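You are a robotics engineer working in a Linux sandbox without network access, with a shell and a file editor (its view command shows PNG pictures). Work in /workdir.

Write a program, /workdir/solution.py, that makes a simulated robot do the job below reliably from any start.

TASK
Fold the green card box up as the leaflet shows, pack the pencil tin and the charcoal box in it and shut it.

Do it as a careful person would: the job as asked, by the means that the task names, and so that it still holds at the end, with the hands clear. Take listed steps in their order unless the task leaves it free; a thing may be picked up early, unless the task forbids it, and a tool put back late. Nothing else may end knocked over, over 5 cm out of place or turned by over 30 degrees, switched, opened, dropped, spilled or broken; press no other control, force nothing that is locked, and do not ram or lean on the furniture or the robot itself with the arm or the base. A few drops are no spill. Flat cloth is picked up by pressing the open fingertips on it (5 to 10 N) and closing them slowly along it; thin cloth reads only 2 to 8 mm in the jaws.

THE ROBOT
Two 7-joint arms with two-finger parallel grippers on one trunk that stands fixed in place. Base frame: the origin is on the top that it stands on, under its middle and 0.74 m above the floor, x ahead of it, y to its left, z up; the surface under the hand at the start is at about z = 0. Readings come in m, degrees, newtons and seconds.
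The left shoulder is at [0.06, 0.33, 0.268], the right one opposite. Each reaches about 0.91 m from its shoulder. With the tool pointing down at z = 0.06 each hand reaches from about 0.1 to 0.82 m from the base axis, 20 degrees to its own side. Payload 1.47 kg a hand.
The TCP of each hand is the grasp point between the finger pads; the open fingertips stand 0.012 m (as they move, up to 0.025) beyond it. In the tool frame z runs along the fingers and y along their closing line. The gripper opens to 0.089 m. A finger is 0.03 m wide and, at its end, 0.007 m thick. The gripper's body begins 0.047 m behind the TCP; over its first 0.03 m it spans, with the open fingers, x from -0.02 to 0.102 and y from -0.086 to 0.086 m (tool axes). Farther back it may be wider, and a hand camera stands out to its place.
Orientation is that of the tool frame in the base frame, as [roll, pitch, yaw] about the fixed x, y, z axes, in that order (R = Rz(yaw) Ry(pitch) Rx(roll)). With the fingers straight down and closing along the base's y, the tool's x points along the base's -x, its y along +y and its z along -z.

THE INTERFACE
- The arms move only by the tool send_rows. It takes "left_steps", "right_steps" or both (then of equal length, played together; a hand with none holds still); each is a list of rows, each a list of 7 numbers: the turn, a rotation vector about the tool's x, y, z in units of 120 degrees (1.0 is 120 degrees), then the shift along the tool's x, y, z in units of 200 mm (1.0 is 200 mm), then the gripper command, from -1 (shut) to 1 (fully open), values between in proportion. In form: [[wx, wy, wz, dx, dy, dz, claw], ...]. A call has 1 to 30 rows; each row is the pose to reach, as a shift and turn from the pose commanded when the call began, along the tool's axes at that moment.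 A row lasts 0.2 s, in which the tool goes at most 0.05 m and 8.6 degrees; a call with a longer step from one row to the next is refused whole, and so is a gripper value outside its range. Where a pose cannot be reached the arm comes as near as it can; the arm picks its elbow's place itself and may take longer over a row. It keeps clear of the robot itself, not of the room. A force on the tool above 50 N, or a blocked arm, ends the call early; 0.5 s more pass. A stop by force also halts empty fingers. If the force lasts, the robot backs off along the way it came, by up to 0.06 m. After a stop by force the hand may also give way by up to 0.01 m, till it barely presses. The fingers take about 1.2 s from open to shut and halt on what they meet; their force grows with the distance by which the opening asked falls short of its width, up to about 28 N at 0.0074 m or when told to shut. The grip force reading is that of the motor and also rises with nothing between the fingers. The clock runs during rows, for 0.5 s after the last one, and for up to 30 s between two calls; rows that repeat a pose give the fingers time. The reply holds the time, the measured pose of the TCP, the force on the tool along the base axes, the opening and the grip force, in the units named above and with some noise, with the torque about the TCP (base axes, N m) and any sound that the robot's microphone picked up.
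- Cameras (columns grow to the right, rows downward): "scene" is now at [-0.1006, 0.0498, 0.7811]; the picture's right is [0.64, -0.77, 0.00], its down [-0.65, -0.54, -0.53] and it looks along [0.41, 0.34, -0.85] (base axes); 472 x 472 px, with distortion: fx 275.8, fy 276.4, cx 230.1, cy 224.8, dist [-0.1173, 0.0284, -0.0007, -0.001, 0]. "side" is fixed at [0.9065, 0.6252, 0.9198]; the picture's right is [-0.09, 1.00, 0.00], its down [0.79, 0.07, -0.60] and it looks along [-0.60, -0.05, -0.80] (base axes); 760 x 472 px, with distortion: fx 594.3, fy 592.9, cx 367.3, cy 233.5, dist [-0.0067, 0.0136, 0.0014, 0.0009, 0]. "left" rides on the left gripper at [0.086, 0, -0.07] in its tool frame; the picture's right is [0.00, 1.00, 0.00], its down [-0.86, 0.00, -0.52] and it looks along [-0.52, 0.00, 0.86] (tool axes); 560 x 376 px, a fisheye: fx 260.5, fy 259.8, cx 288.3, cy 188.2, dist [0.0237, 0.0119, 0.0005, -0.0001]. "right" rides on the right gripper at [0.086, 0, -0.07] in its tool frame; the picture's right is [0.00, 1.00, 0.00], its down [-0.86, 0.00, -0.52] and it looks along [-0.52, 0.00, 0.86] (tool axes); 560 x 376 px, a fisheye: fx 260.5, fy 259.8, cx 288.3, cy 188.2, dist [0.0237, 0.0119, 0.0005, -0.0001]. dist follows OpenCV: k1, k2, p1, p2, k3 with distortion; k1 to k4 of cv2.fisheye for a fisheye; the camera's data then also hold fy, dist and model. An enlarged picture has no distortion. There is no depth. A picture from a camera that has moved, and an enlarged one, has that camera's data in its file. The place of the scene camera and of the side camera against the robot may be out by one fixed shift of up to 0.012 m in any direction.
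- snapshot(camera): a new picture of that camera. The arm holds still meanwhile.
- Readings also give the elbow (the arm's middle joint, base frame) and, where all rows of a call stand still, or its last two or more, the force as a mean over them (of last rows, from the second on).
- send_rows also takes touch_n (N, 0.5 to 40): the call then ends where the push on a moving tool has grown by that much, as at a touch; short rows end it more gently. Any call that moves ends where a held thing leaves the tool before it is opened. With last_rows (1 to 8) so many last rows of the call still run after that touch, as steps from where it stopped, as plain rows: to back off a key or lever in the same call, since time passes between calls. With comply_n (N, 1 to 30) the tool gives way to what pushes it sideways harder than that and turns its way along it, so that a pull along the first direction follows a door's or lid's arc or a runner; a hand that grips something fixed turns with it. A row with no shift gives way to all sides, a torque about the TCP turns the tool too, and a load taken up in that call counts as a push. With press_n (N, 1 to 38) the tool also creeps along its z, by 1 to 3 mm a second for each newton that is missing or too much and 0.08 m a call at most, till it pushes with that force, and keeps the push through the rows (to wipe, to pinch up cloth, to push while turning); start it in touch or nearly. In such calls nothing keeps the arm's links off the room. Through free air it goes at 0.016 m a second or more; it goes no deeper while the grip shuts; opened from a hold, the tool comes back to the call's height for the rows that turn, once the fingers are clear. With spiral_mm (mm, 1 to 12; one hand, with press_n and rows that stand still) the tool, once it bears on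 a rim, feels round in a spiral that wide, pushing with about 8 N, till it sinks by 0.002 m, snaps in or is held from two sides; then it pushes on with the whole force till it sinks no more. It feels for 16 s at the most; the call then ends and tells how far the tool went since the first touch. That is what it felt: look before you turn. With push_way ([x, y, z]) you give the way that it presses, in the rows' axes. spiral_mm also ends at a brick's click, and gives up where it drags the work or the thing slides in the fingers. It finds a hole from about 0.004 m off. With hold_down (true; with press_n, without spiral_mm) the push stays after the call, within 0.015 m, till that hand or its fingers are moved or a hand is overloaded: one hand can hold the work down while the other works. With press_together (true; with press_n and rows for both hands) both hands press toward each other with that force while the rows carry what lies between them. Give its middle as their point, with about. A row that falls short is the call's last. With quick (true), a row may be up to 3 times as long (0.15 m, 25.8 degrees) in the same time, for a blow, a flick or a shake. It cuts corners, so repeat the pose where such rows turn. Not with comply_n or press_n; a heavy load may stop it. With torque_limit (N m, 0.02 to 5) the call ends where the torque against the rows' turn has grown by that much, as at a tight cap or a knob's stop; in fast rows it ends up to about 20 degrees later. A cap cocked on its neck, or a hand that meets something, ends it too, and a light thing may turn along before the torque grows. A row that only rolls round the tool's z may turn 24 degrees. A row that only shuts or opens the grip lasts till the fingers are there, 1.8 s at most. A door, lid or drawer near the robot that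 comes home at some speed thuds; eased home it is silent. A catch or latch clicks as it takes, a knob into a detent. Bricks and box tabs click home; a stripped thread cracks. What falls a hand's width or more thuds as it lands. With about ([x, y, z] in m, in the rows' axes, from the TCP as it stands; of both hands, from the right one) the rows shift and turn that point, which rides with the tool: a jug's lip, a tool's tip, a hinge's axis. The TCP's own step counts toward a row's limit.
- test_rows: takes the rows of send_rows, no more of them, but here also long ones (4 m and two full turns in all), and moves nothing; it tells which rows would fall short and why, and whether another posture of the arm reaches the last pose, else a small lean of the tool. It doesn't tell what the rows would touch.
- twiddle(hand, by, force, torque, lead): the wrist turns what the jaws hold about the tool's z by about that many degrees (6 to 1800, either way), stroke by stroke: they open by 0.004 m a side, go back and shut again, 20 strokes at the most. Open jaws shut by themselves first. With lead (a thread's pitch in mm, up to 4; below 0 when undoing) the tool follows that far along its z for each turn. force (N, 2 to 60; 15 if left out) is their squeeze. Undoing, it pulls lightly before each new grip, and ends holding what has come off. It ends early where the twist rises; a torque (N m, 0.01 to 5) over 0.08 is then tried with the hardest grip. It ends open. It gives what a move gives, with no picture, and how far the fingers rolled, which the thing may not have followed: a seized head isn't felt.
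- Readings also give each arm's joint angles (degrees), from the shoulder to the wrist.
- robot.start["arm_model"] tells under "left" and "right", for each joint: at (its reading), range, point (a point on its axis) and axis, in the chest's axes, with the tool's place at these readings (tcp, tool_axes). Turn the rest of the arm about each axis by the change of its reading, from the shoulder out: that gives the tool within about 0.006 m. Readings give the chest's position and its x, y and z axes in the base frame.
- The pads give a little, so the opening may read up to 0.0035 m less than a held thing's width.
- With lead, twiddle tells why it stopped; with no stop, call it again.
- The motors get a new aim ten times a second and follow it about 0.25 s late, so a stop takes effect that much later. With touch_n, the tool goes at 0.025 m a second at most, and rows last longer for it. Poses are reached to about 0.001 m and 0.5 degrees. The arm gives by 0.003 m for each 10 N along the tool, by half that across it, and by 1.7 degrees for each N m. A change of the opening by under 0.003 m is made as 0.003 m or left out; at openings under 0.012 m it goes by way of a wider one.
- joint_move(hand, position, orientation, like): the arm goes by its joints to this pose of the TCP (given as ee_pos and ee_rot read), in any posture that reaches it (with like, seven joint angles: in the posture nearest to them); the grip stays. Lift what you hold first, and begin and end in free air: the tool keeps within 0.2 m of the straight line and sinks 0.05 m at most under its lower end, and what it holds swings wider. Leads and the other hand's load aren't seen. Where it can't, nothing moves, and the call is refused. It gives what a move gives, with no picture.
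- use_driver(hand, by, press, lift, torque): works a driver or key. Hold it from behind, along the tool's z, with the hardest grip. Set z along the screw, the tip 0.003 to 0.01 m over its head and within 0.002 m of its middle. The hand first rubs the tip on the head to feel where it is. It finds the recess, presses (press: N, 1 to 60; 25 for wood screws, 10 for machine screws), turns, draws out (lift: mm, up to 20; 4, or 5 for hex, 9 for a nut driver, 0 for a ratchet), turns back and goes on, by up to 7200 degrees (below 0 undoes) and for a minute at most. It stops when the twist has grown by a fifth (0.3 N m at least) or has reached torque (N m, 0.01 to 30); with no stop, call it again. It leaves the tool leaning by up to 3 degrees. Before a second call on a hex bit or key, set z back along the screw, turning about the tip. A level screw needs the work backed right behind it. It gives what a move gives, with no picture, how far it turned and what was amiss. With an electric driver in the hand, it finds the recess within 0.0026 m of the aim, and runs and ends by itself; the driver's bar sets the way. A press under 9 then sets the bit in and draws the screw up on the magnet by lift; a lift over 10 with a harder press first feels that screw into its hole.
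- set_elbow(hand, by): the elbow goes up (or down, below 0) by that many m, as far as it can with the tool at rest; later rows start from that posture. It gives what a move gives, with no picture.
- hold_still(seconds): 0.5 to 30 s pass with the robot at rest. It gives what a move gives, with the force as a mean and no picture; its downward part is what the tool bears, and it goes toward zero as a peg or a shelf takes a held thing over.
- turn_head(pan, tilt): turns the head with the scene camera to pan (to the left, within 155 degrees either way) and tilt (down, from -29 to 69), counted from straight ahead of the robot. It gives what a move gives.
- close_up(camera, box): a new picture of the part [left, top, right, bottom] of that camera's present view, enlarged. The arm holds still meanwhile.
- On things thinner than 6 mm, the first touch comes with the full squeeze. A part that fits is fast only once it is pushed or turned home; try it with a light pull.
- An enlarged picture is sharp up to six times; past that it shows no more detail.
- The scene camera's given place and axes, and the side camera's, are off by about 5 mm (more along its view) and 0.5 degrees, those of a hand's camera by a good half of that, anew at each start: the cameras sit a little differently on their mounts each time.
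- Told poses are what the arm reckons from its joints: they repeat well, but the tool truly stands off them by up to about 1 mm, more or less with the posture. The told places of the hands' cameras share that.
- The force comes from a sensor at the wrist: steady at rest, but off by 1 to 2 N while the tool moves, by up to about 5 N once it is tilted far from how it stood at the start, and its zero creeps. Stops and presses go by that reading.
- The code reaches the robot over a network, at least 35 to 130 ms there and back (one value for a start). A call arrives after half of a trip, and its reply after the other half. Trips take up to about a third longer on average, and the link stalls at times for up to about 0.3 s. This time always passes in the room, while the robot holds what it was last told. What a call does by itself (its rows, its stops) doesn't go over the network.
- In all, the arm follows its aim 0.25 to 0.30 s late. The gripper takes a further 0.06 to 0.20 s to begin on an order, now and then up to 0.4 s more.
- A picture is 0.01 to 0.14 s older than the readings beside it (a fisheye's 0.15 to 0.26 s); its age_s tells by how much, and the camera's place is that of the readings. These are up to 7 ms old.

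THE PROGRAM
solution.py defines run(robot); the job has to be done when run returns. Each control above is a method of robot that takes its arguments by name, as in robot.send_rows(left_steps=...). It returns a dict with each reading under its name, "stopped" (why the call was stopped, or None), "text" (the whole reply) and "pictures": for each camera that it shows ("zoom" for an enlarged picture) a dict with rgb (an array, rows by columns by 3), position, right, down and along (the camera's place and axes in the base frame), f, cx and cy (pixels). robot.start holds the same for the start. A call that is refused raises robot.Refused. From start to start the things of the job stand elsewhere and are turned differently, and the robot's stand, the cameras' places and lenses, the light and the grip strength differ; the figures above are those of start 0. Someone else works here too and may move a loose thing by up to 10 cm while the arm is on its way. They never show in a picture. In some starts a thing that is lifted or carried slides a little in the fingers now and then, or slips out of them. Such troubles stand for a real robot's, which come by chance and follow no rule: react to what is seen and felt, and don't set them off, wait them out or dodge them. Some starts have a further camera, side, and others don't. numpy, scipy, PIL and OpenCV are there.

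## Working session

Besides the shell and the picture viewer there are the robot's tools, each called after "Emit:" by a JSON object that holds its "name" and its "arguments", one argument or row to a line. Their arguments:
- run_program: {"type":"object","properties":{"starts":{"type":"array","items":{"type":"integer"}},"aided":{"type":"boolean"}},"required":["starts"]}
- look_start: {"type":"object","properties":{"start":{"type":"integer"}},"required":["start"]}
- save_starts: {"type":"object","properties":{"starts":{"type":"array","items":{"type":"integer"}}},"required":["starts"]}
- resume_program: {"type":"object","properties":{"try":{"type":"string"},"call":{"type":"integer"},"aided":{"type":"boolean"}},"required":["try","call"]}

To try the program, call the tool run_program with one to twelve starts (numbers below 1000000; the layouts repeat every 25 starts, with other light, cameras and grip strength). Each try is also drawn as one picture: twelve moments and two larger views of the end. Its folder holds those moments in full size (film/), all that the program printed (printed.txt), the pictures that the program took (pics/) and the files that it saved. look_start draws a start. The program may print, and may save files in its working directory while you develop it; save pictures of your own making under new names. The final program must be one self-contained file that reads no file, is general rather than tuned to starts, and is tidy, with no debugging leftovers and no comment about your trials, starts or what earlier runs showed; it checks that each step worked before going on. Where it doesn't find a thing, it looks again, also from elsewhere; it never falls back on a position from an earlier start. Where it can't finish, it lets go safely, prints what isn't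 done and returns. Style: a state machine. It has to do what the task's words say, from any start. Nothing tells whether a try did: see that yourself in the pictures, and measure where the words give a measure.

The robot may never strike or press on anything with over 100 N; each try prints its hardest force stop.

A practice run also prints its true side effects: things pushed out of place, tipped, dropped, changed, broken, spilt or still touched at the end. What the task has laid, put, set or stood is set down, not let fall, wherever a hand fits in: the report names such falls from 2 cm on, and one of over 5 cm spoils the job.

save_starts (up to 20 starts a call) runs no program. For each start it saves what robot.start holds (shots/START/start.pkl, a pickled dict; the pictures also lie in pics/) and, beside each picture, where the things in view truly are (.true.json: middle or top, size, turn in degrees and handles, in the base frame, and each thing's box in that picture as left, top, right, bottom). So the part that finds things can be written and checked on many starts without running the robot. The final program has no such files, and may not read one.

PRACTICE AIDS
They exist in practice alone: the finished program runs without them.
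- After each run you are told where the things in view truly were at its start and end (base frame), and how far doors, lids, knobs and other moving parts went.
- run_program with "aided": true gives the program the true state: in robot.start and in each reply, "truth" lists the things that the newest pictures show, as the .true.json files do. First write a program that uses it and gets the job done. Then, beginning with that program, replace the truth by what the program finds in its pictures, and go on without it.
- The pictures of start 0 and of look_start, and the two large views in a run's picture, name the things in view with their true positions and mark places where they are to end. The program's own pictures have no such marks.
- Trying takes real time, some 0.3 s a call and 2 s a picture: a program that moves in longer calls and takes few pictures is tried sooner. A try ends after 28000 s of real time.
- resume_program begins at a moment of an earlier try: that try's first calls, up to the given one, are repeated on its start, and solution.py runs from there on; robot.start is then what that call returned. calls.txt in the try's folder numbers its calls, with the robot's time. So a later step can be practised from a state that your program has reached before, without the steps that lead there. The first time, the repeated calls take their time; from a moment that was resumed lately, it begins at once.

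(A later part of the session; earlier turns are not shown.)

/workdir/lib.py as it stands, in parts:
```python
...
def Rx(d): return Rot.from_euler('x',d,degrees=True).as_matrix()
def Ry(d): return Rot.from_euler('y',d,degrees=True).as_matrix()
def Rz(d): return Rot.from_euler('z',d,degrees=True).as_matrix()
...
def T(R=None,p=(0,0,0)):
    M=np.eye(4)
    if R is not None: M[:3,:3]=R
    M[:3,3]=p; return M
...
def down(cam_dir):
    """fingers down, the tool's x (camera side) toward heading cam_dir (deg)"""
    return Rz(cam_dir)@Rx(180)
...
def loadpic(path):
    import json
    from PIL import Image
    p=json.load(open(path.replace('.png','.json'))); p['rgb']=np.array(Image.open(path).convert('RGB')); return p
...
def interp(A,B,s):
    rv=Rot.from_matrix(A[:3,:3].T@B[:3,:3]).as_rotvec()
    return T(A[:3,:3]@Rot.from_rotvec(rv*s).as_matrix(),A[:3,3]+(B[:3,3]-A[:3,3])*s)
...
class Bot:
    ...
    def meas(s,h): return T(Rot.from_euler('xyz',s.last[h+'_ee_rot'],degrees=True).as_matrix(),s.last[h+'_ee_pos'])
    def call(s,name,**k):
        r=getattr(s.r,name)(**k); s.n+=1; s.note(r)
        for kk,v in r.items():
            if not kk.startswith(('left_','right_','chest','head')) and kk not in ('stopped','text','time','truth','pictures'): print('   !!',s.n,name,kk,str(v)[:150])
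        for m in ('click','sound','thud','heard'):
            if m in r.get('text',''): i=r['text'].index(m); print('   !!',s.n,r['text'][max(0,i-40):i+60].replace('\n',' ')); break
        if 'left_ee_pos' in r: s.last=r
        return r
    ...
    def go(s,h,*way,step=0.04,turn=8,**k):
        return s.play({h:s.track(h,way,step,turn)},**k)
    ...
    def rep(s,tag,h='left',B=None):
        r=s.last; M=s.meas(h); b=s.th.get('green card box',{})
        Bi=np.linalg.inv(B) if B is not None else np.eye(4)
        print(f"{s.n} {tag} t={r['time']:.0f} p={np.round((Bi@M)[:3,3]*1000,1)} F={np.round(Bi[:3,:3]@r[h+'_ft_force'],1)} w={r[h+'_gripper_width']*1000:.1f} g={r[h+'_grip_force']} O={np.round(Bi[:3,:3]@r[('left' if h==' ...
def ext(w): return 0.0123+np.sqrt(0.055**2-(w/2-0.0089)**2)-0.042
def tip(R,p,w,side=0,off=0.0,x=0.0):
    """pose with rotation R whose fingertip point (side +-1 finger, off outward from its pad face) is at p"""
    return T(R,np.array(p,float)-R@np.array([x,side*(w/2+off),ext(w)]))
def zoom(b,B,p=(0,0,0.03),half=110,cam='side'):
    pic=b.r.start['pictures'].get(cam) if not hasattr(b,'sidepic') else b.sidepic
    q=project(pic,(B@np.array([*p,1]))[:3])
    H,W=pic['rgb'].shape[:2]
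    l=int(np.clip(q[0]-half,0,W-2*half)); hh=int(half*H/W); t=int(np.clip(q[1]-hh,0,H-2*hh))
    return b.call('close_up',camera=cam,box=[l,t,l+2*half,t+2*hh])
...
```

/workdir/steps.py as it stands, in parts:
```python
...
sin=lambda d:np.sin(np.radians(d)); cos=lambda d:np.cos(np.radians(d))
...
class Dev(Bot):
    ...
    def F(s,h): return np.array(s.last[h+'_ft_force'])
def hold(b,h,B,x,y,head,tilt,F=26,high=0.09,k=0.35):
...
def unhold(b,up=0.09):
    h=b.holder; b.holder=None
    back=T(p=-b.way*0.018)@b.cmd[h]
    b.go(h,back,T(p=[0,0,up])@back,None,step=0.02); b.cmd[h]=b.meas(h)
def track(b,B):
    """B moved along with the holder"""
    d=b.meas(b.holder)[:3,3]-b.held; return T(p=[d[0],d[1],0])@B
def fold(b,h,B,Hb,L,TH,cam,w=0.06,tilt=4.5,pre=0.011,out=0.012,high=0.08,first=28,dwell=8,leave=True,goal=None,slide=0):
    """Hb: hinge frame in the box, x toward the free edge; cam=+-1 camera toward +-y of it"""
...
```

```bash
cd /workdir && sed -i "s/not kk.startswith(('left_','right_','chest','head'))/not kk.startswith(('left_','right_','chest','head')) and 'joints allow' not in kk and name!='close_up'/" lib.py && grep -v "joints allow" runs/047_start10/printed.txt | cut -c1-200 | head -30; ls runs/047_start10/pics
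```

```text
2 A t=156 p=[-6.7 -1.2 61.5] F=[ 2.1 -0.4  1.9] w=54.0 g=0.7 O=[-4 -2 27] box=[372, 469, 1],168.0,0 | FW=91 IW=10 LBE=-13 LS=87 RBE=-13 RFE=94 RS=87 WT=68  
   !! 3 send_rows stopped in row 11 (left hand) the held thing left the tool; the commanded pose is now the measured one
4 be t=160 p=[-12.   -1.2  44.1] F=[-0.3 -0.9  4.9] w=31.5 g=2.3 O=[-4 -2 27] box=[372, 469, 1],168.0,0 | FW=89 IW=45 LBE=-13 LS=90 RBE=-13 RFE=90 RS=90 WT=98  
5 low t=162 p=[-10.4  -0.1  30.6] F=[-1.9  0.2  3.2] w=27.9 g=1.1 O=[-4 -2 27] box=[372, 469, 1],168.0,0 | FW=89 IW=61 LBE=-13 LS=90 RBE=-13 RFE=90 RS=90 WT=97  
6 pinch t=164 p=[-2.6  0.6 32.5] F=[6.4 1.5 0.3] w=9.1 g=28.2 O=[-3 -2 27] box=[371, 470, 1],168.0,0 | FW=90 IW=109 LBE=-13 LS=90 RBE=-13 RFE=90 RS=90 WT=71  
]
chest position: [-0.0001, -0.0002, 0.268]
chest axes: [[1.0, 0.0, 0.0003], [0.0, 1.0, 0.0004], [-0.0003, -0.0004, 1.0]]
head pan, tilt: [53.8, 51.4]
7 down t=165 p=[-2.4  0.6 32.5] F=[-1.1  3.8  7.8] w=9.1 g=27.6 O=[-3 -2 27] box=[371, 470, 1],168.0,0 | FW=90 IW=109 LBE=-13 LS=90 RBE=-13 RFE=90 RS=90 WT=71  
8 open t=167 p=[-1.5  0.  31.4] F=[-0.   0.2  0.2] w=31.9 g=0.2 O=[-3 -2 27] box=[371, 470, 1],168.0,0 | FW=90 IW=102 LBE=-12 LS=90 RBE=-13 RFE=90 RS=90 WT=77  
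9 free t=169 p=[ -2.6   0.7 124.7] F=[-0.4  0.2  0.3] w=32.5 g=0.0 O=[-3 -2 27] box=[371, 470, 1],168.0,0 | FW=90 IW=102 LBE=-12 LS=90 RBE=-13 RFE=90 RS=90 WT=77  
   !! 10 close_up 2.92 times; it has an f, cx and cy of its own 
   !! 12 send_rows heard click, click
   !! 12 send_rows stopped in row 3 (left hand) the force on the tool changed by as much as was asked; the commanded pose now lies on the row's line, as far along as the tool got
   !! 12 0]] head pan, tilt: [53.8, 51.4] heard: click, click stopped in row 3 (left hand): the force on the 
12 touch t=171 p=[-8.1 -0.1 77.4] F=[-0.1  0.2  0.2] w=0.0 g=21.8 O=[-3 -2 27] box=[371, 470, 1],168.0,0 | FW=90 IW=98 LBE=-12 LS=90 RBE=-13 RFE=90 RS=90 WT=81 stopped in row 3 (left hand): the force 
13 seat t=178 p=[-6.4 -1.4 76.2] F=[-4.4  4.2 17.9] w=0.0 g=21.6 O=[-2 -2 27] box=[371, 470, 1],168.0,0 | FW=89 IW=91 LBE=-12 LS=90 RBE=-13 RFE=90 RS=90 WT=88  
['stopped', 'text', 'time', 'chest position', 'chest axes', 'head pan, tilt', 'truth', 'pictures'] time: 178.0
left_ee_pos: [0.3886, 0.5426, 0.0762]
left_ee_rot: [179.7, 0.2, 167.9]
left_ft_force: [-
14 seated t=179 p=[ -7.7   0.1 107. ] F=[0.3 0.4 0.2] w=0.0 g=21.8 O=[-2 -2 27] box=[371, 470, 1],168.0,0 | FW=89 IW=91 LBE=-12 LS=90 RBE=-13 RFE=90 RS=90 WT=88  
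17 grip t=185 p=[  0.4 -77.9  55.5] F=[0.1 0.4 0.3] w=9.7 g=27.0 O=[ 0  0 -1] box=[365, 459, 2],168.0,0 | FW=90 IW=93 LBE=-12 LS=90 RBE=-13 RFE=90 RS=90 WT=88  
19 moved t=190 p=[  0.2 -78.5 145.1] F=[0.2 0.1 0.3] w=34.4 g=0.0 O=[ 0  0 -1] box=[384, 548, 2],168.0,0 | FW=89 IW=92 LBE=-12 LS=90 RBE=-13 RFE=90 RS=90 WT=87  
22 hold t=196 p=[  2.2 270.9  29.9] F=[ 0.9  3.3 28.3] w=0.0 g=21.9 O=[0 0 0] box=[384, 548, 2],168.0,0 | FW=89 IW=92 LBE=-12 LS=90 RBE=-13 RFE=90 RS=90 WT=87  
CALL 22 [-36.5, 2.5, -4.4, 128.6, 0.4, 49.0, 126.8]
25 ear 90 t=201 p=[43.6 91.7 35.3] F=[-0.1  0.8 -0.1] w=0.0 g=22.4 O=[ 1  3 28] box=[384, 548, 2],168.0,0 | FW=89 IW=92 LBE=-12 LS=90 RBE=92 RFE=90 RS=90 WT=87  
27 ear 152 t=209 p=[49.9 54.3 35.4] F=[-0.7 -0.  -0.2] w=0.0 g=22.7 O=[ 1  3 28] box=[384, 548, 2],168.0,0 | FW=89 IW=92 LBE=-12 LS=90 RBE=147 RFE=90 RS=90 WT=87  
28 back t=210 p=[ 61.8 106.5  34.9] F=[-0.   0.1  0.2] w=0.0 g=23.1 O=[ 1  3 28] box=[384, 548, 2],168.0,0 | FW=89 IW=92 LBE=-12 LS=90 RBE=86 RFE=90 RS=90 WT=87  
100_zoom.json
100_zoom.png
132_zoom.json
132_zoom.png
```

```bash
cd /workdir
cat > solution.py <<'E'
import sys; sys.path.insert(0,'/workdir')
from steps import *
def run(robot):
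    b=Dev(robot); h='left'; b.sidepic=loadpic('/workdir/shots/10/pics/000_side.png')
    b.holder='right'; b.held=b.meas('right')[:3,3]; B=b.B()
    G=lambda z,w:(B@tip(down(0),[0,-0.0782,z],0),w)
    b.go(h,G(0.09,0.035)); b.go(h,G(0.03,0.035));  unhold(b); B=b.B(); b.go(h,G(0.03,0),None); b.rep('grip',h,B)
    B=T(Rz(168),[0.45,0.60,0]); b.go(h,G(0.032,0),G(0.03,0),None,step=0.015); b.go(h,G(0.03,0.035),None,G(0.12,0.035)); B=b.B(); b.rep('moved',h,B)
    hold(b,'right',B,0,0.262,-100,47); B=b.B(); print('CALL',b.n,b.last['left_joint angles'])
    b.go(h,B@tip(down(-90),[0,0.1,0.12],0)); b.chk(h); print(b.last['left_joint angles'])
    fold(b,h,B,T(Rz(0),[0.082,0.235,0]),0.0415,155,-1,w=0.04,goal=150,slide=-0.05)
    b.go(h,B@tip(down(-90),[0.05,0.14,0.1],0),B@tip(down(-90),[-0.11,0.14,0.1],0)); b.chk(h)
    fold(b,h,B,T(Rz(180),[-0.082,0.235,0]),0.0415,155,1,w=0.04,goal=150,slide=0.05)
    print('CALL',b.n)
    zoom(b,B,p=(0,0.15,0.03),half=160)
E
```

```text
(no output)
```

Emit:
{"name": "resume_program", "arguments": {
  "try": "047_start10",
  "call": 100,
  "aided": true
}}

```text
start 10: the program ran to its end; ended at 304 s after 31 calls; force stops 0; side effects: kit box lid is still touched; picture: runs/048_start10/film.png
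truly, at the start (base frame, m): green card box middle [0.368, 0.472, 0.002], turned 168.0 degrees; pencil tin middle [0.614, 0.692, 0.009], turned -17.0 degrees; green card box inside top [0.368, 0.47, 0.003], turned 168.0 degrees; charcoal box middle [0.121, 0.204, 0.009], turned -1.0 degrees; green card box lid flap middle [0.303, 0.175, 0.002], turned to 0.0 degrees (shut 90.0, open 0.0); green card box left lid wing middle [0.422, 0.244, 0.002], turned to 0.0 degrees (shut 90.0, open 0.0); green card box front wall middle [0.391, 0.575, 0.002], turned to -0.0 degrees (shut 90.0, open 0.0); green card box wall top middle [0.397, 0.603, 0.002], turned to -0.0 degrees (shut 90.0, open 0.0); green card box right front ear middle [0.282, 0.6, 0.002], turned to -0.0 degrees (shut 90.0, open 0.0); green card box right side middle [0.259, 0.495, 0.002], turned to 0.0 degrees (shut 90.0, open 0.0); green card box inner wall middle [0.402, 0.629, 0.002], turned to 0.0 degrees (shut 90.0, open 0.0); green card box left front ear middle [0.499, 0.553, 0.002], turned to -0.0 degrees (shut 90.0, open 0.0); green card box left side middle [0.477, 0.448, 0.002], turned to 0.0 degrees (shut 90.0, open 0.0); green card box lid middle [0.324, 0.269, 0.002], turned to 0.0 degrees (shut 90.0, open 0.0); green card box back wall middle [0.345, 0.368, 0.002], turned to -0.0 degrees (shut 90.0, open 0.0); green card box leaflet middle [0.694, 0.276, 0.133], turned -121.0 degrees
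truly, at the end (base frame, m): green card box middle [0.469, 0.596, 0.002], turned 164.0 degrees; pencil tin middle [0.614, 0.692, 0.009], turned -17.0 degrees; green card box inside top [0.469, 0.595, 0.003], turned 164.0 degrees; charcoal box middle [0.121, 0.204, 0.009], turned -1.0 degrees; green card box lid flap middle [0.386, 0.304, 0.001], turned to 0.4 degrees (shut 90.0, open 0.0); green card box lid middle [0.412, 0.397, 0.001], turned to -0.0 degrees (shut 90.0, open 0.0); green card box left lid wing middle [0.488, 0.372, 0.02], turned to 97.8 degrees (shut 90.0, open 0.0); green card box right lid wing middle [0.315, 0.421, 0.008], turned to 20.8 degrees (shut 90.0, open 0.0); green card box left back ear middle [0.504, 0.503, 0.026], turned to 85.5 degrees (shut 90.0, open 0.0); green card box back wall middle [0.44, 0.494, 0.002], turned to -0.0 degrees (shut 90.0, open 0.0); green card box right back ear middle [0.39, 0.535, 0.026], turned to 85.2 degrees (shut 90.0, open 0.0); green card box left side middle [0.553, 0.572, 0.026], turned to 89.4 degrees (shut 90.0, open 0.0); green card box leaflet middle [0.694, 0.276, 0.133], turned -121.0 degrees; green card box right side middle [0.386, 0.62, 0.026], turned to 89.4 degrees (shut 90.0, open 0.0); green card box left front ear middle [0.546, 0.656, 0.026], turned to 89.6 degrees (shut 90.0, open 0.0); green card box wall top middle [0.491, 0.672, 0.051], turned to 86.7 degrees (shut 90.0, open 0.0)
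truly, parts that move: green card box lid flap turns from 90 (shut) to 0 (open) degrees: 0 at the start, 0 to 0.4 on the way, 0.4 at the end; green card box left lid wing turns from 90 (shut) to 0 (open) degrees: 0 at the start, 0 to 164.5 on the way, 97.8 at the end; green card box front wall turns from 90 (shut) to 0 (open) degrees: -0 at the start, -0 to 90.6 on the way, 89.4 at the end; green card box wall top turns from 90 (shut) to 0 (open) degrees: -0 at the start, -0 to 97.5 on the way, 86.7 at the end; green card box right front ear turns from 90 (shut) to 0 (open) degrees: -0 at the start, -0 to 93.7 on the way, 89.6 at the end; green card box right side turns from 90 (shut) to 0 (open) degrees: 0 at the start, 0 to 90.3 on the way, 89.4 at the end; green card box inner wall turns from 90 (shut) to 0 (open) degrees: 0 at the start, 0 to 109 on the way, 92.4 at the end; green card box left front ear turns from 90 (shut) to 0 (open) degrees: -0 at the start, -0 to 89.6 on the way, 89.6 at the end
far along as the tool got
14 lift z0=0.0005 t=254 p=[15.8  1.9 37.2] F=[12.7 -1.5 -1. ] w=42.0 g=6.6 O=[-1  1 27] box=[452, 598, 2],168.0,0 | FW=89 IW=92 LBE=86 LS=89 RBE=86 RFE=90 RLW=17 RS=89 WT=87  
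15 set t=255 p=[32.2  0.4 26.6] F=[-0.2  0.1  0.4] w=40.1 g=0.0 O=[-1  2 27] box=[452, 598, 2],168.0,0 | FW=89 IW=92 LBE=86 LS=89 RBE=86 RFE=90 RLW=2 RS=89 WT=87  
16 up 45 t=259 p=[11.7  1.3 46.5] F=[16.7 -3.3  4.5] w=42.0 g=8.6 O=[-4  2 27] box=[455, 597, 2],168.0,0 | FW=89 IW=92 LBE=86 LS=89 RBE=86 RFE=90 RLW=33 RS=89 WT=87  
17 over 155 t=262 p=[-46.2 -49.8  39.4] F=[ 0.4 -0.   0.2] w=38.8 g=0.1 O=[-8 -4 24] box=[488, 591, 2],162.0,0 | FW=89 IW=92 LBE=86 LS=89 RBE=85 RFE=90 RLW=21 RS=89 WT=87  
18 dwelt est 151.5 t=271 p=[-46.  -49.7  39.5] F=[ 0.1 -0.1  0.2] w=38.8 g=0.1 O=[-8 -4 24] box=[488, 591, 2],162.0,0 | FW=89 IW=92 LBE=86 LS=89 RBE=85 RFE=90 RLW=21 RS=89 WT=87  
19 free t=273 p=[ -5.6 -49.4 105.8] F=[-0.3 -0.3 -0.2] w=38.8 g=0.1 O=[-8 -3 25] box=[488, 591, 2],162.0,0 | FW=89 IW=92 LBE=86 LS=89 RBE=85 RFE=90 RLW=21 RS=89 WT=87  
   !! 23 send_rows stopped in row 4 (left hand) the force on the tool changed by as much as was asked; the commanded pose now lies on the row's line, as far along as the tool got
24 lift z0=0.0007 t=284 p=[14.1  0.3 44. ] F=[ 9.5  1.5 -0.9] w=40.9 g=4.4 O=[ 0 -2 28] box=[477, 593, 2],163.0,0 | FW=89 IW=92 LBE=86 LLW=25 LS=89 RBE=85 RFE=90 RLW=21 RS=89 WT=87  
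25 set t=285 p=[32.1 -0.5 26.9] F=[ 0.2 -0.3  0.6] w=38.8 g=0.0 O=[ 0 -2 28] box=[477, 593, 2],163.0,0 | FW=89 IW=92 LBE=86 LLW=6 LS=89 RBE=85 RFE=90 RLW=21 RS=89 WT=87  
26 up 45 t=288 p=[ 8.1  0.8 53.9] F=[8.1 3.1 3.2] w=40.5 g=4.5 O=[-3 -3 29] box=[472, 595, 2],163.0,0 | FW=89 IW=92 LBE=86 LLW=53 LS=89 RBE=85 RFE=90 RLW=21 RS=89 WT=87  
27 over 155 t=292 p=[-44.   49.4  42.5] F=[ 3.3 -0.1  2.4] w=39.5 g=1.7 O=[-2 -1 28] box=[469, 596, 2],164.0,0 | FW=89 IW=92 LBE=86 LLW=156 LS=89 RBE=85 RFE=90 RLW=21 RS=89 WT=87  
28 more 160 est 154.7 t=293 p=[-45.2  49.6  38.9] F=[ 2.7 -0.5  2.5] w=39.5 g=1.4 O=[-3 -1 28] box=[469, 596, 2],164.0,0 | FW=89 IW=92 LBE=86 LLW=162 LS=89 RBE=85 RFE=90 RLW=21 RS=89 WT=87  
29 dwelt est 157.8 t=302 p=[-46.7  49.6  38. ] F=[2.1 0.6 1.9] w=39.1 g=1.7 O=[-3 -1 28] box=[469, 596, 2],164.0,0 | FW=89 IW=92 LBE=86 LLW=164 LS=89 RBE=85 RFE=90 RLW=21 RS=89 WT=87  
30 free t=304 p=[ -6.3  49.1 105.1] F=[-0.1 -0.  -0.2] w=38.8 g=0.1 O=[-2 -1 28] box=[469, 596, 2],164.0,0 | FW=89 IW=92 LBE=86 LLW=98 LS=89 RBE=85 RFE=90 RLW=21 RS=89 WT=87  
CALL 30
```

```bash
cd /workdir && grep CALL runs/048_start10/printed.txt; cat >> steps.py <<'E'
def fold2(b,h,B,Hb,L,cam,goal,w=0.04,tilt=4.5,pre=0.011,out=0.012,high=0.08,dwell=8,slide=0):
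    R=Ry(tilt)@down(90*cam); sB=1 if (R@[0,1,0])[0]>0 else -1
    Hf=track(b,B)@Hb
    P=lambda u,z,v=0:(Hf@tip(R,[u,v,z],w,sB),w)
    now=lambda:np.linalg.inv(track(b,B)@Hb)@b.meas(h)@[0,sB*b.last[h+'_gripper_width']/2,ext(w),1]
    H=lambda:b.F(h)@Hf[:3,0]
    b.go(h,P(L+out,high)); b.chk(h); b.go(h,P(L+out,0.008)); b.chk(h)
    b.go(h,P(L+out,-0.004),step=0.003,touch_n=1.5)
    z0=(np.linalg.inv(Hf)@b.cmd[h]@[0,sB*w/2,ext(w),1])[2]
    at=lambda t:P(L*cos(t)-0.0015*sin(t)-pre,z0+(L+0.003)*sin(t))
    for top in (30,39,39,39):
        Hf=track(b,B)@Hb
        b.go(h,P(L+0.002,z0),P(L-pre*0.5,z0),at(0),*[at(t) for t in np.linspace(0,top,9)],None,None); b.rep(f'lift {top} z0={z0:.4f}',h,Hf)
        if top>35 and 2<H()<9: break
        b.go(h,P(L+0.008,z0+L*sin(top)),P(L+0.008,z0+0.0005),None); b.rep('set',h,Hf)
    else: raise SystemExit
    Hf=track(b,B)@Hb; r=(L+0.003)*sin(39)+0.001
    b.go(h,P(0.002,z0+r),None,step=0.005); b.rep('upright',h,Hf)
    at=lambda t:P(r*cos(t)+0.0015*sin(t),z0+0.0015+r*sin(t)-0.0015*cos(t),np.interp(t,[90,115],[0,slide]))
    TH=goal
    b.go(h,*[at(t) for t in np.linspace(90,TH,9)[1:]],None,step=0.02); b.rep(f'over {TH}',h,Hf)
    def ang():
        q=now(); return np.degrees(np.arctan2(q[2]-z0-0.0015,q[0])+np.arcsin(0.0015/np.hypot(q[0],q[2])))
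    for i in range(5):
        if ang()>goal-1: break
        TH+=min(8,1.2*(goal-ang())); b.go(h,at(TH),None,None); b.rep(f'more {TH:.0f} est {ang():.1f}',h,Hf)
    b.call('hold_still',seconds=float(dwell)); b.rep(f'dwelt est {ang():.1f}',h,Hf)
    b.go(h,*[at(t) for t in np.arange(TH-15,114,-15)],P(0.0,r,slide),P(0.012,r,slide),P(0.012,high,slide),step=0.02); b.rep('free',h,Hf)
E
cat > solution.py <<'E'
import sys; sys.path.insert(0,'/workdir')
from steps import *
def run(robot):
    b=Dev(robot); h='left'; b.sidepic=loadpic('/workdir/shots/10/pics/000_side.png')
    b.holder='right'; b.held=b.meas('right')[:3,3]; B=b.B()
    b.go(h,B@tip(down(-90),[0,0.1,0.12],0)); b.chk(h)
    fold2(b,h,B,T(Rz(0),[0.082,0.235,0]),0.0415,-1,157,slide=-0.05)
    b.go(h,B@tip(down(-90),[0.05,0.14,0.1],0),B@tip(down(-90),[-0.11,0.14,0.1],0)); b.chk(h)
    fold2(b,h,B,T(Rz(180),[-0.082,0.235,0]),0.0415,1,157,slide=0.05)
    print('CALL',b.n)
    b.go(h,B@tip(down(-90),[0,0.0,0.14],0)); unhold(b); B=b.B()
    b.go('right',B@tip(down(-90),[0,0.36,0.14],0)); b.chk('right'); print(b.last['right_joint angles'],b.last['left_joint angles'],'CALL',b.n)
    zoom(b,B,p=(0,0.15,0.03),half=160)
E
```

```text
CALL 9 [-40.0, 17.5, -0.5, 109.0, 0.0, 53.8, 127.6]
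CALL 30
```

Emit:
{"name": "resume_program", "arguments": {
  "try": "048_start10",
  "call": 109,
  "aided": true
}}

```text
start 10: the program ran to its end; ended at 316 s after 30 calls; force stops 0; side effects: none; picture: runs/049_start10/film.png
truly, at the start (base frame, m): green card box middle [0.368, 0.472, 0.002], turned 168.0 degrees; pencil tin middle [0.614, 0.692, 0.009], turned -17.0 degrees; green card box inside top [0.368, 0.47, 0.003], turned 168.0 degrees; charcoal box middle [0.121, 0.204, 0.009], turned -1.0 degrees; green card box lid flap middle [0.303, 0.175, 0.002], turned to 0.0 degrees (shut 90.0, open 0.0); green card box left lid wing middle [0.422, 0.244, 0.002], turned to 0.0 degrees (shut 90.0, open 0.0); green card box front wall middle [0.391, 0.575, 0.002], turned to -0.0 degrees (shut 90.0, open 0.0); green card box wall top middle [0.397, 0.603, 0.002], turned to -0.0 degrees (shut 90.0, open 0.0); green card box right front ear middle [0.282, 0.6, 0.002], turned to -0.0 degrees (shut 90.0, open 0.0); green card box right side middle [0.259, 0.495, 0.002], turned to 0.0 degrees (shut 90.0, open 0.0); green card box inner wall middle [0.402, 0.629, 0.002], turned to 0.0 degrees (shut 90.0, open 0.0); green card box left front ear middle [0.499, 0.553, 0.002], turned to -0.0 degrees (shut 90.0, open 0.0); green card box left side middle [0.477, 0.448, 0.002], turned to 0.0 degrees (shut 90.0, open 0.0); green card box lid middle [0.324, 0.269, 0.002], turned to 0.0 degrees (shut 90.0, open 0.0); green card box back wall middle [0.345, 0.368, 0.002], turned to -0.0 degrees (shut 90.0, open 0.0); green card box leaflet middle [0.694, 0.276, 0.133], turned -121.0 degrees
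truly, at the end (base frame, m): green card box middle [0.446, 0.591, 0.002], turned 168.0 degrees; pencil tin middle [0.614, 0.692, 0.009], turned -17.0 degrees; green card box inside top [0.446, 0.589, 0.003], turned 168.0 degrees; charcoal box middle [0.121, 0.204, 0.009], turned -1.0 degrees; green card box wall top middle [0.462, 0.668, 0.051], turned to 86.7 degrees (shut 90.0, open 0.0); green card box inner wall middle [0.461, 0.664, 0.027], turned to 92.4 degrees (shut 90.0, open 0.0); green card box front wall middle [0.463, 0.671, 0.026], turned to 89.4 degrees (shut 90.0, open 0.0); green card box left side middle [0.531, 0.574, 0.026], turned to 89.4 degrees (shut 90.0, open 0.0); green card box left front ear middle [0.518, 0.656, 0.026], turned to 89.6 degrees (shut 90.0, open 0.0); green card box right side middle [0.361, 0.609, 0.026], turned to 89.4 degrees (shut 90.0, open 0.0); green card box right front ear middle [0.406, 0.68, 0.026], turned to 89.6 degrees (shut 90.0, open 0.0); green card box lid flap middle [0.385, 0.294, 0.002], turned to 0.4 degrees (shut 90.0, open 0.0); green card box left back ear middle [0.488, 0.5, 0.026], turned to 85.5 degrees (shut 90.0, open 0.0); green card box right back ear middle [0.372, 0.524, 0.026], turned to 85.3 degrees (shut 90.0, open 0.0); green card box back wall middle [0.425, 0.487, 0.002], turned to -0.1 degrees (shut 90.0, open 0.0); green card box right lid wing middle [0.324, 0.401, 0.02], turned to 91.5 degrees (shut 90.0, open 0.0)
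truly, parts that move: green card box lid flap turns from 90 (shut) to 0 (open) degrees: 0 at the start, 0 to 0.4 on the way, 0.4 at the end; green card box left lid wing turns from 90 (shut) to 0 (open) degrees: 0 at the start, 0 to 155.5 on the way, 92.4 at the end; green card box front wall turns from 90 (shut) to 0 (open) degrees: -0 at the start, -0 to 89.5 on the way, 89.4 at the end; green card box wall top turns from 90 (shut) to 0 (open) degrees: -0 at the start, -0 to 87.1 on the way, 86.7 at the end; green card box right front ear turns from 90 (shut) to 0 (open) degrees: -0 at the start, -0 to 89.6 on the way, 89.6 at the end; green card box right side turns from 90 (shut) to 0 (open) degrees: 0 at the start, 0 to 89.5 on the way, 89.4 at the end; green card box inner wall turns from 90 (shut) to 0 (open) degrees: 0 at the start, 0 to 93.5 on the way, 92.4 at the end; green card box left front ear turns from 90 (shut) to 0 (open) degrees: -0 at the start, -0 to 89.6 on the way, 89.6 at the end
p=[-43.2 -49.1  40.4] F=[2.5 2.2 4.2] w=40.5 g=1.8 O=[-3 -3 25] box=[462, 598, 2],167.0,0 | FW=89 IW=92 LBE=86 LFE=90 LS=89 RBE=86 RFE=90 RLW=151 RS=89 WT=87  
12 more 159 est 156.8 t=269 p=[-43.7 -49.   39.9] F=[2.5 2.4 4.1] w=40.1 g=1.1 O=[-4 -3 25] box=[462, 598, 2],167.0,0 | FW=89 IW=92 LBE=86 LFE=90 LS=89 RBE=86 RFE=90 RLW=153 RS=89 WT=87  
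13 dwelt est 157.4 t=278 p=[-43.8 -49.   39.7] F=[2.2 2.3 3.9] w=40.1 g=1.3 O=[-3 -2 25] box=[462, 598, 2],167.0,0 | FW=89 IW=92 LBE=86 LFE=90 LS=89 RBE=86 RFE=90 RLW=154 RS=89 WT=87  
14 free t=280 p=[ -6.3 -50.  105.7] F=[-0.4  0.1  0.2] w=39.5 g=0.1 O=[-3 -3 25] box=[462, 598, 2],167.0,0 | FW=89 IW=92 LBE=86 LFE=90 LS=89 RBE=86 RFE=90 RLW=92 RS=89 WT=87  
   !! 18 send_rows stopped in row 4 (left hand) the force on the tool changed by as much as was asked; the commanded pose now lies on the row's line, as far along as the tool got
19 lift 30 z0=0.0006 t=289 p=[ 6.6  0.4 48.4] F=[-0.1  0.3  0.1] w=39.5 g=0.0 O=[ 0  0 27] box=[456, 599, 2],167.0,0 | FW=89 IW=92 LBE=86 LFE=90 LLW=6 LS=89 RBE=85 RFE=90 RLW=92 RS=89 WT=87  
20 set t=290 p=[31.1 -0.3 26.3] F=[-0.3 -0.2 -0.4] w=39.5 g=0.1 O=[ 0  0 27] box=[456, 599, 2],167.0,0 | FW=89 IW=92 LBE=86 LFE=90 LLW=6 LS=89 RBE=85 RFE=90 RLW=92 RS=89 WT=87  
21 lift 39 z0=0.0006 t=294 p=[ 5.   0.8 55.7] F=[5.5 0.5 0.4] w=40.9 g=3.0 O=[ 0  0 27] box=[455, 599, 2],167.0,0 | FW=89 IW=92 LBE=86 LFE=90 LLW=54 LS=89 RBE=85 RFE=90 RLW=92 RS=89 WT=87  
22 upright t=295 p=[-13.    0.5  57.6] F=[ 3.9 -0.3  2.3] w=40.5 g=2.4 O=[ 0 -1 27] box=[455, 599, 2],167.0,0 | FW=89 IW=92 LBE=86 LFE=90 LLW=83 LS=89 RBE=85 RFE=90 RLW=92 RS=89 WT=87  
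23 over 157 t=298 p=[-42.4  50.6  42.9] F=[ 1.1 -0.5  5.2] w=40.1 g=0.9 O=[-1  2 26] box=[449, 602, 2],169.0,0 | FW=89 IW=92 LBE=86 LFE=90 LLW=144 LS=89 RBE=85 RFE=90 RLW=92 RS=89 WT=87  
24 more 165 est 158.3 t=299 p=[-43.9  50.6  39.1] F=[ 0.3 -0.6  4.9] w=40.1 g=0.2 O=[-1  2 26] box=[449, 602, 2],169.0,0 | FW=89 IW=92 LBE=86 LFE=90 LLW=154 LS=89 RBE=85 RFE=90 RLW=92 RS=89 WT=87  
25 dwelt est 159.4 t=308 p=[-44.3  50.6  38.7] F=[-0.1 -0.4  4.3] w=40.1 g=0.0 O=[-1  2 26] box=[449, 602, 2],169.0,0 | FW=89 IW=92 LBE=86 LFE=90 LLW=156 LS=89 RBE=85 RFE=90 RLW=92 RS=89 WT=87  
26 free t=310 p=[ -6.2  50.3 105.5] F=[-0.3 -0.2  0. ] w=39.5 g=0.0 O=[-1  3 26] box=[449, 602, 2],169.0,0 | FW=89 IW=92 LBE=86 LFE=90 LLW=92 LS=89 RBE=85 RFE=90 RLW=92 RS=89 WT=87  
CALL 26
[59.9, 38.9, 2.2, 72.4, -1.7, 68.7, -15.8] [-38.7, 5.3, 4.3, 121.7, -0.7, 53.1, 43.8] CALL 29
```

```bash
cd /workdir && grep -v '!!' runs/049_start10/printed.txt | sed 's/FW=.*RFE=90//; s/RS=.*//' | cut -c1-170
```

```text
5 lift 30 z0=0.0003 t=254 p=[12.6  1.  45.8] F=[12.8 -1.5  1.8] w=40.9 g=6.5 O=[-1  2 27] box=[453, 598, 2],168.0,0 |  RLW=30 
6 set t=256 p=[31.3  0.1 26.9] F=[0.8 0.7 3. ] w=38.4 g=0.1 O=[-1  2 27] box=[453, 598, 2],168.0,0 |  RLW=8 
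7 lift 39 z0=0.0003 t=259 p=[ 6.1  0.6 52.9] F=[ 9.2 -0.5  4. ] w=41.2 g=5.0 O=[-2  3 27] box=[454, 598, 2],168.0,0 |  RLW=52 
8 set t=260 p=[31.3 -0.5 27.6] F=[-0.8  0.3  2.5] w=40.1 g=1.0 O=[-3  2 27] box=[454, 598, 2],168.0,0 |  RLW=17 
9 lift 39 z0=0.0003 t=264 p=[ 5.6  1.2 50.9] F=[ 3.2  0.6 -2.9] w=40.1 g=1.6 O=[-2  2 27] box=[454, 598, 2],168.0,0 |  RLW=56 
10 upright t=266 p=[-13.4   0.4  54.2] F=[4.4 0.  2.4] w=40.5 g=2.0 O=[-2  2 27] box=[454, 598, 2],168.0,0 |  RLW=84 
11 over 157 t=268 p=[-43.2 -49.1  40.4] F=[2.5 2.2 4.2] w=40.5 g=1.8 O=[-3 -3 25] box=[462, 598, 2],167.0,0 |  RLW=151 
12 more 159 est 156.8 t=269 p=[-43.7 -49.   39.9] F=[2.5 2.4 4.1] w=40.1 g=1.1 O=[-4 -3 25] box=[462, 598, 2],167.0,0 |  RLW=153 
13 dwelt est 157.4 t=278 p=[-43.8 -49.   39.7] F=[2.2 2.3 3.9] w=40.1 g=1.3 O=[-3 -2 25] box=[462, 598, 2],167.0,0 |  RLW=154 
14 free t=280 p=[ -6.3 -50.  105.7] F=[-0.4  0.1  0.2] w=39.5 g=0.1 O=[-3 -3 25] box=[462, 598, 2],167.0,0 |  RLW=92 
19 lift 30 z0=0.0006 t=289 p=[ 6.6  0.4 48.4] F=[-0.1  0.3  0.1] w=39.5 g=0.0 O=[ 0  0 27] box=[456, 599, 2],167.0,0 |  RLW=92 
20 set t=290 p=[31.1 -0.3 26.3] F=[-0.3 -0.2 -0.4] w=39.5 g=0.1 O=[ 0  0 27] box=[456, 599, 2],167.0,0 |  RLW=92 
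21 lift 39 z0=0.0006 t=294 p=[ 5.   0.8 55.7] F=[5.5 0.5 0.4] w=40.9 g=3.0 O=[ 0  0 27] box=[455, 599, 2],167.0,0 |  RLW=92 
22 upright t=295 p=[-13.    0.5  57.6] F=[ 3.9 -0.3  2.3] w=40.5 g=2.4 O=[ 0 -1 27] box=[455, 599, 2],167.0,0 |  RLW=92 
23 over 157 t=298 p=[-42.4  50.6  42.9] F=[ 1.1 -0.5  5.2] w=40.1 g=0.9 O=[-1  2 26] box=[449, 602, 2],169.0,0 |  RLW=92 
24 more 165 est 158.3 t=299 p=[-43.9  50.6  39.1] F=[ 0.3 -0.6  4.9] w=40.1 g=0.2 O=[-1  2 26] box=[449, 602, 2],169.0,0 |  RLW=92 
25 dwelt est 159.4 t=308 p=[-44.3  50.6  38.7] F=[-0.1 -0.4  4.3] w=40.1 g=0.0 O=[-1  2 26] box=[449, 602, 2],169.0,0 |  RLW=92 
26 free t=310 p=[ -6.2  50.3 105.5] F=[-0.3 -0.2  0. ] w=39.5 g=0.0 O=[-1  3 26] box=[449, 602, 2],169.0,0 |  RLW=92 
CALL 26
[59.9, 38.9, 2.2, 72.4, -1.7, 68.7, -15.8] [-38.7, 5.3, 4.3, 121.7, -0.7, 53.1, 43.8] CALL 29
```

```bash
cd /workdir && python3 - <<'E'
s=open('steps.py').read()
s=s.replace("def fold2(b,h,B,Hb,L,cam,goal,w=0.04,tilt=4.5,","def fold2(b,h,B,Hb,L,cam,goal,w=0.04,tilt2=None,tilt=4.5,")
s=s.replace("    b.go(h,P(0.002,z0+r),None,step=0.005)","    if tilt2: R=Ry(tilt2)@down(90*cam)\n    b.go(h,P(0.002,z0+r),None,step=0.005,turn=3)")
open('steps.py','w').write(s)
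E
cat > solution.py <<'E'
import sys; sys.path.insert(0,'/workdir')
from steps import *
def run(robot):
    b=Dev(robot); h='left'; b.sidepic=loadpic('/workdir/shots/10/pics/000_side.png'); B=b.B()
    b.go(h,B@tip(down(180),[0,0.0,0.14],0),B@tip(down(90),[0,0.0,0.14],0)); b.chk(h)
    b.go('right',B@tip(down(0),[0,0.36,0.14],0)); b.chk('right')
    hold(b,h,B,0,0.18,90,47,high=0.1); B=b.B()
    fold2(b,'right',B,T(Rz(90),[0,0.2837,0]),0.0403,-1,168,w=0.03,tilt2=16)
    unhold(b,0.11); B=b.B(); print('CALL',b.n)
    b.go('right',B@tip(down(0),[0,0.48,0.14],0)); b.chk('right')
    G=lambda z,w:(B@tip(down(180),[0,-0.0782,z],0),w)
    b.go(h,G(0.12,0.035)); b.chk(h); b.go(h,G(0.03,0.035)); b.go(h,G(0.03,0),None); b.rep('grip',h,B)
    B=T(Rz(165),[0.385,0.465,0]); b.go(h,G(0.07,0),None,step=0.015); b.rep('lifted',h,B)
    R=Rz(-90)@Ry(-45)@down(90); h='right'
    def P(be,rho,lam=None):
        n=np.array([0,sin(be),-cos(be)])*0.008
        return (B@tip(R,np.array([0,0.0815+rho*cos(be),rho*sin(be)])+n,0),0)
    b.go(h,(B@tip(R,[0,0.33,0.1],0),0),B@tip(R,[0,0.33,0.015],0)); b.chk(h); b.go(h,B@tip(R,[0,0.265,0.015],0)); b.rep('under',h,B)
    b.go('left',G(0.03,0),None,step=0.015); b.rep('lowered','left',B)
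    for a0,a1 in((15,45),(45,70),(70,90),(90,110)):
        b.go(h,*[P(a,np.interp(a,[15,90],[0.185,0.11])) for a in np.linspace(a0,a1,5)],None,step=0.02); b.rep(f'back {a1}',h,B)
    b.call('hold_still',seconds=8.0); b.rep('dwelt',h,B); zoom(b,B,p=(0,0.05,0.06),half=160); print('CALL',b.n)
    b.go(h,*[P(a,0.13) for a in (90,70,50,40)],None,step=0.02); b.rep('released',h,B); zoom(b,B,p=(0,0.05,0.06),half=160); print('CALL',b.n)
E
cat > pr.sh <<'E'
#!/bin/bash
d=$(ls -d /workdir/runs/${2}* | tail -1)
grep -v 'stopped in row' $d/printed.txt | sed 's/FW=89 IW=9. //; s/LFE=90 //; s/RFE=90 //; s/[LR]S=89 //g; s/WT=87//' | grep -E "${1:-.}" | cut -c1-190
E
```

```text
(no output)
```

Emit:
{"name": "resume_program", "arguments": {
  "try": "049_start10",
  "call": 138,
  "aided": true
}}

```text
start 10: the program ran to its end; ended at 403 s after 36 calls; force stops 0; side effects: kit box front is still touched; kit box inner is still touched; picture: runs/050_start10/film.png
truly, at the start (base frame, m): green card box middle [0.368, 0.472, 0.002], turned 168.0 degrees; pencil tin middle [0.614, 0.692, 0.009], turned -17.0 degrees; green card box inside top [0.368, 0.47, 0.003], turned 168.0 degrees; charcoal box middle [0.121, 0.204, 0.009], turned -1.0 degrees; green card box lid flap middle [0.303, 0.175, 0.002], turned to 0.0 degrees (shut 90.0, open 0.0); green card box left lid wing middle [0.422, 0.244, 0.002], turned to 0.0 degrees (shut 90.0, open 0.0); green card box front wall middle [0.391, 0.575, 0.002], turned to -0.0 degrees (shut 90.0, open 0.0); green card box wall top middle [0.397, 0.603, 0.002], turned to -0.0 degrees (shut 90.0, open 0.0); green card box right front ear middle [0.282, 0.6, 0.002], turned to -0.0 degrees (shut 90.0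, open 0.0); green card box right side middle [0.259, 0.495, 0.002], turned to 0.0 degrees (shut 90.0, open 0.0); green card box inner wall middle [0.402, 0.629, 0.002], turned to 0.0 degrees (shut 90.0, open 0.0); green card box left front ear middle [0.499, 0.553, 0.002], turned to -0.0 degrees (shut 90.0, open 0.0); green card box left side middle [0.477, 0.448, 0.002], turned to 0.0 degrees (shut 90.0, open 0.0); green card box lid middle [0.324, 0.269, 0.002], turned to 0.0 degrees (shut 90.0, open 0.0); green card box back wall middle [0.345, 0.368, 0.002], turned to -0.0 degrees (shut 90.0, open 0.0); green card box leaflet middle [0.694, 0.276, 0.133], turned -121.0 degrees
truly, at the end (base frame, m): green card box middle [0.384, 0.464, 0.002], turned 165.0 degrees; pencil tin middle [0.614, 0.692, 0.009], turned -17.0 degrees; green card box inside top [0.383, 0.462, 0.003], turned 165.0 degrees; charcoal box middle [0.121, 0.204, 0.009], turned -1.0 degrees; green card box wall top middle [0.404, 0.54, 0.051], turned to 86.5 degrees (shut 90.0, open 0.0); green card box inner wall middle [0.404, 0.537, 0.027], turned to 94.0 degrees (shut 90.0, open 0.0); green card box front wall middle [0.405, 0.543, 0.026], turned to 89.5 degrees (shut 90.0, open 0.0); green card box lid middle [0.343, 0.313, 0.101], turned to 13.5 degrees (shut 90.0, open 0.0); green card box right front ear middle [0.349, 0.555, 0.027], turned to 89.6 degrees (shut 90.0, open 0.0); green card box lid flap middle [0.337, 0.292, 0.174], turned to 100.1 degrees (shut 90.0, open 0.0); green card box left lid wing middle [0.425, 0.306, 0.114], turned to 92.3 degrees (shut 90.0, open 0.0); green card box right lid wing middle [0.268, 0.348, 0.114], turned to 91.5 degrees (shut 90.0, open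 0.0); green card box left side middle [0.468, 0.441, 0.026], turned to 89.3 degrees (shut 90.0, open 0.0); green card box right side middle [0.3, 0.487, 0.026], turned to 89.3 degrees (shut 90.0, open 0.0); green card box back wall middle [0.358, 0.368, 0.019], turned to 45.0 degrees (shut 90.0, open 0.0); green card box left back ear middle [0.42, 0.371, 0.026], turned to 86.0 degrees (shut 90.0, open 0.0)
truly, parts that move: green card box lid flap turns from 90 (shut) to 0 (open) degrees: 0 at the start, 0 to 167.7 on the way, 100.1 at the end; green card box left lid wing turns from 90 (shut) to 0 (open) degrees: 0 at the start, 0 to 155.5 on the way, 92.3 at the end; green card box front wall turns from 90 (shut) to 0 (open) degrees: -0 at the start, -0 to 90.5 on the way, 89.5 at the end; green card box wall top turns from 90 (shut) to 0 (open) degrees: -0 at the start, -0 to 86.7 on the way, 86.5 at the end; green card box right front ear turns from 90 (shut) to 0 (open) degrees: -0 at the start, -0 to 90 on the way, 89.6 at the end; green card box right side turns from 90 (shut) to 0 (open) degrees: 0 at the start, 0 to 89.4 on the way, 89.3 at the end; green card box inner wall turns from 90 (shut) to 0 (open) degrees: 0 at the start, 0 to 94.1 on the way, 94 at the end; green card box left front ear turns from 90 (shut) to 0 (open) degrees: -0 at the start, -0 to 90 on the way, 89.6 at the end
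2],169.0,0 | FW=89 IW=92 LBE=86 LFE=90 LLW=92 LS=89 LF=167 RBE=85 RFE=90 RLW=92 RS=89 WT=87  
18 dwelt est 169.2 t=361 p=[-35.7   0.2  37.2] F=[ 0.7 -0.3  2.6] w=30.0 g=0.1 O=[-3 -1 28] box=[451, 601, 2],169.0,0 | FW=89 IW=92 LBE=86 LFE=90 LLW=92 LS=89 LF=168 RBE=85 RFE=90 RLW=92 RS=89 WT=87  
19 free t=364 p=[  5.    0.3 107.7] F=[ 0.3 -0.3 -0.9] w=30.0 g=0.0 O=[-3 -1 28] box=[451, 601, 2],169.0,0 | FW=89 IW=92 LBE=86 LFE=90 LLW=92 LS=89 LF=100 RBE=85 RFE=90 RLW=92 RS=89 WT=87  
CALL 20
24 grip t=375 p=[  0.1 -77.7  54.7] F=[-0.2 -0.   0.2] w=9.7 g=28.4 O=[ 0  0 -1] box=[449, 598, 2],168.0,0 | FW=90 IW=94 LBE=86 LFE=90 LLW=92 LS=89 LF=100 RBE=85 RFE=90 RLW=92 RS=89 WT=87  
25 lifted t=378 p=[ -0.2 -77.5  94.5] F=[-0.1  0.3 -0.5] w=9.7 g=28.0 O=[0 0 0] box=[384, 464, 41],165.0,0 | FW=90 IW=94 LBE=86 LFE=90 LLW=92 LS=89 LF=100 RBE=85 RFE=90 RLW=92 RS=89 WT=86  
27 under t=381 p=[ -0.4 283.   31.9] F=[ 0.4  2.4 -0.3] w=0.0 g=22.9 O=[ 0 -1 -1] box=[384, 465, 41],165.0,0 | FW=90 IW=94 LBE=86 LFE=90 LLW=92 LS=89 L=3 LF=102 RBE=85 RFE=90 RLW=92 RS=89 WT=86  
28 lowered t=383 p=[ -0.  -77.9  54.9] F=[-0.3 -0.8 -0.1] w=9.7 g=28.1 O=[ 0  1 -1] box=[384, 464, 3],165.0,1 | FW=90 IW=94 LBE=86 LFE=90 LLW=92 LS=89 L=6 LF=100 RBE=85 RFE=90 RLW=92 RS=89 WT=86  
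29 back 45 t=386 p=[ -0.5 214.4 121.7] F=[ 0.4  1.8 -0.6] w=0.0 g=22.7 O=[ 0 -1  0] box=[384, 465, 2],165.0,0 | BW=31 FW=90 IW=94 LBE=86 LFE=90 LLW=92 LS=89 L=22 LF=100 RBE=85 RFE=90 RLW=92 RS=89 WT=86  
30 back 70 t=387 p=[ -0.4 150.9 136.9] F=[ 0.4  1.5 -0.2] w=0.0 g=22.9 O=[ 0 -1  0] box=[384, 464, 2],165.0,0 | BW=58 FW=90 IW=94 LBE=86 LFE=90 LLW=92 LS=89 L=20 LF=100 RBE=85 RFE=90 RLW=92 RS=89 WT=86  
31 back 90 t=389 p=[  0.3 107.1 127. ] F=[0.1 1.7 0.4] w=0.0 g=22.6 O=[ 0 -1  0] box=[384, 465, 2],165.0,0 | BW=78 FW=90 IW=94 LBE=89 LFE=90 LLW=92 LS=89 L=18 LF=100 RBE=85 RFE=90 RLW=92 RS=89 WT=86  
32 back 110 t=391 p=[  0.4  69.7 122.2] F=[ 0.4  2.8 -0.3] w=0.0 g=22.7 O=[ 0 -2 -1] box=[384, 465, 3],165.0,1 | BW=90 FW=90 IW=94 LBE=90 LFE=90 LLW=92 LS=89 L=29 LF=100 RBE=90 RFE=90 RLW=92 RS=89 WT=86  
33 dwelt t=400 p=[  0.4  69.8 122.6] F=[ 0.4  2.4 -0.2] w=0.0 g=23.0 O=[ 0 -2  0] box=[384, 464, 3],165.0,1 | BW=90 FW=90 IW=94 LBE=90 LFE=90 LLW=92 LS=89 L=30 LF=100 RBE=90 RFE=90 RLW=92 RS=89 WT=87  
CALL 34
35 released t=403 p=[ -0.6 204.1  94.3] F=[ 0.1  0.  -0.7] w=0.0 g=22.5 O=[0 0 0] box=[384, 464, 2],165.0,0 | BW=45 FW=90 IW=94 LBE=90 LFE=90 LLW=92 LS=89 L=14 LF=100 RBE=90 RFE=90 RLW=92 RS=89 WT=86  
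CALL 36
```

```bash
cd /workdir
cat > solution.py <<'E'
import sys; sys.path.insert(0,'/workdir')
from steps import *
def run(robot):
    b=Dev(robot); h='left'; b.sidepic=loadpic('/workdir/shots/10/pics/000_side.png'); B=b.B()
    G=lambda z,w:(B@tip(down(180),[0,-0.0782,z],0),w)
    b.go(h,G(0.03,0.035),None,G(0.08,0.035)); RL=Rx(45)@down(180); K=lambda y,z:(B@tip(RL,[0,y,z],0),0)
    b.go(h,K(-0.11,0.07),K(-0.11,0.035),K(-0.089,0.035)); b.chk(h); b.rep('backstop',h,B)
    R=Rz(-90)@Ry(-45)@down(90); h='right'
    def P(be,lam,d):
        ps=be+lam; n=np.array([0,sin(ps),-cos(ps)])*0.008
        return (B@tip(R,np.array([0,0.0815+0.0494*cos(be)+d*cos(ps),0.0015+0.0494*sin(be)+d*sin(ps)])+n,0),0)
    path=[(45,14,0.085),(60,22,0.08),(78,22,0.075),(90,22,0.07),(90,40,0.064),(90,55,0.06),(90,65,0.06),(90,75,0.062),(90,83,0.064),(90,90,0.066),(90,95,0.068)]
    b.go(h,P(*path[0]))
    for p,q in zip(path,path[1:]):
        b.go(h,*[P(*(np.array(p)+(np.array(q)-p)*s)) for s in (.25,.5,.75,1)],None,step=0.02); b.rep(f'{q}',h,B)
    zoom(b,B,p=(0,0,0.03),half=130); print('CALL',b.n)
    b.call('hold_still',seconds=3.0); b.rep('dwelt',h,B)
    b.go(h,T(p=[0,0,0.03])@b.cmd[h],None,step=0.01); b.rep('released',h,B); b.call('hold_still',seconds=2.0); b.rep('after',h,B); zoom(b,B,p=(0,0.0,0.03),half=130); print('CALL',b.n)
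E
```

```text
(no output)
```

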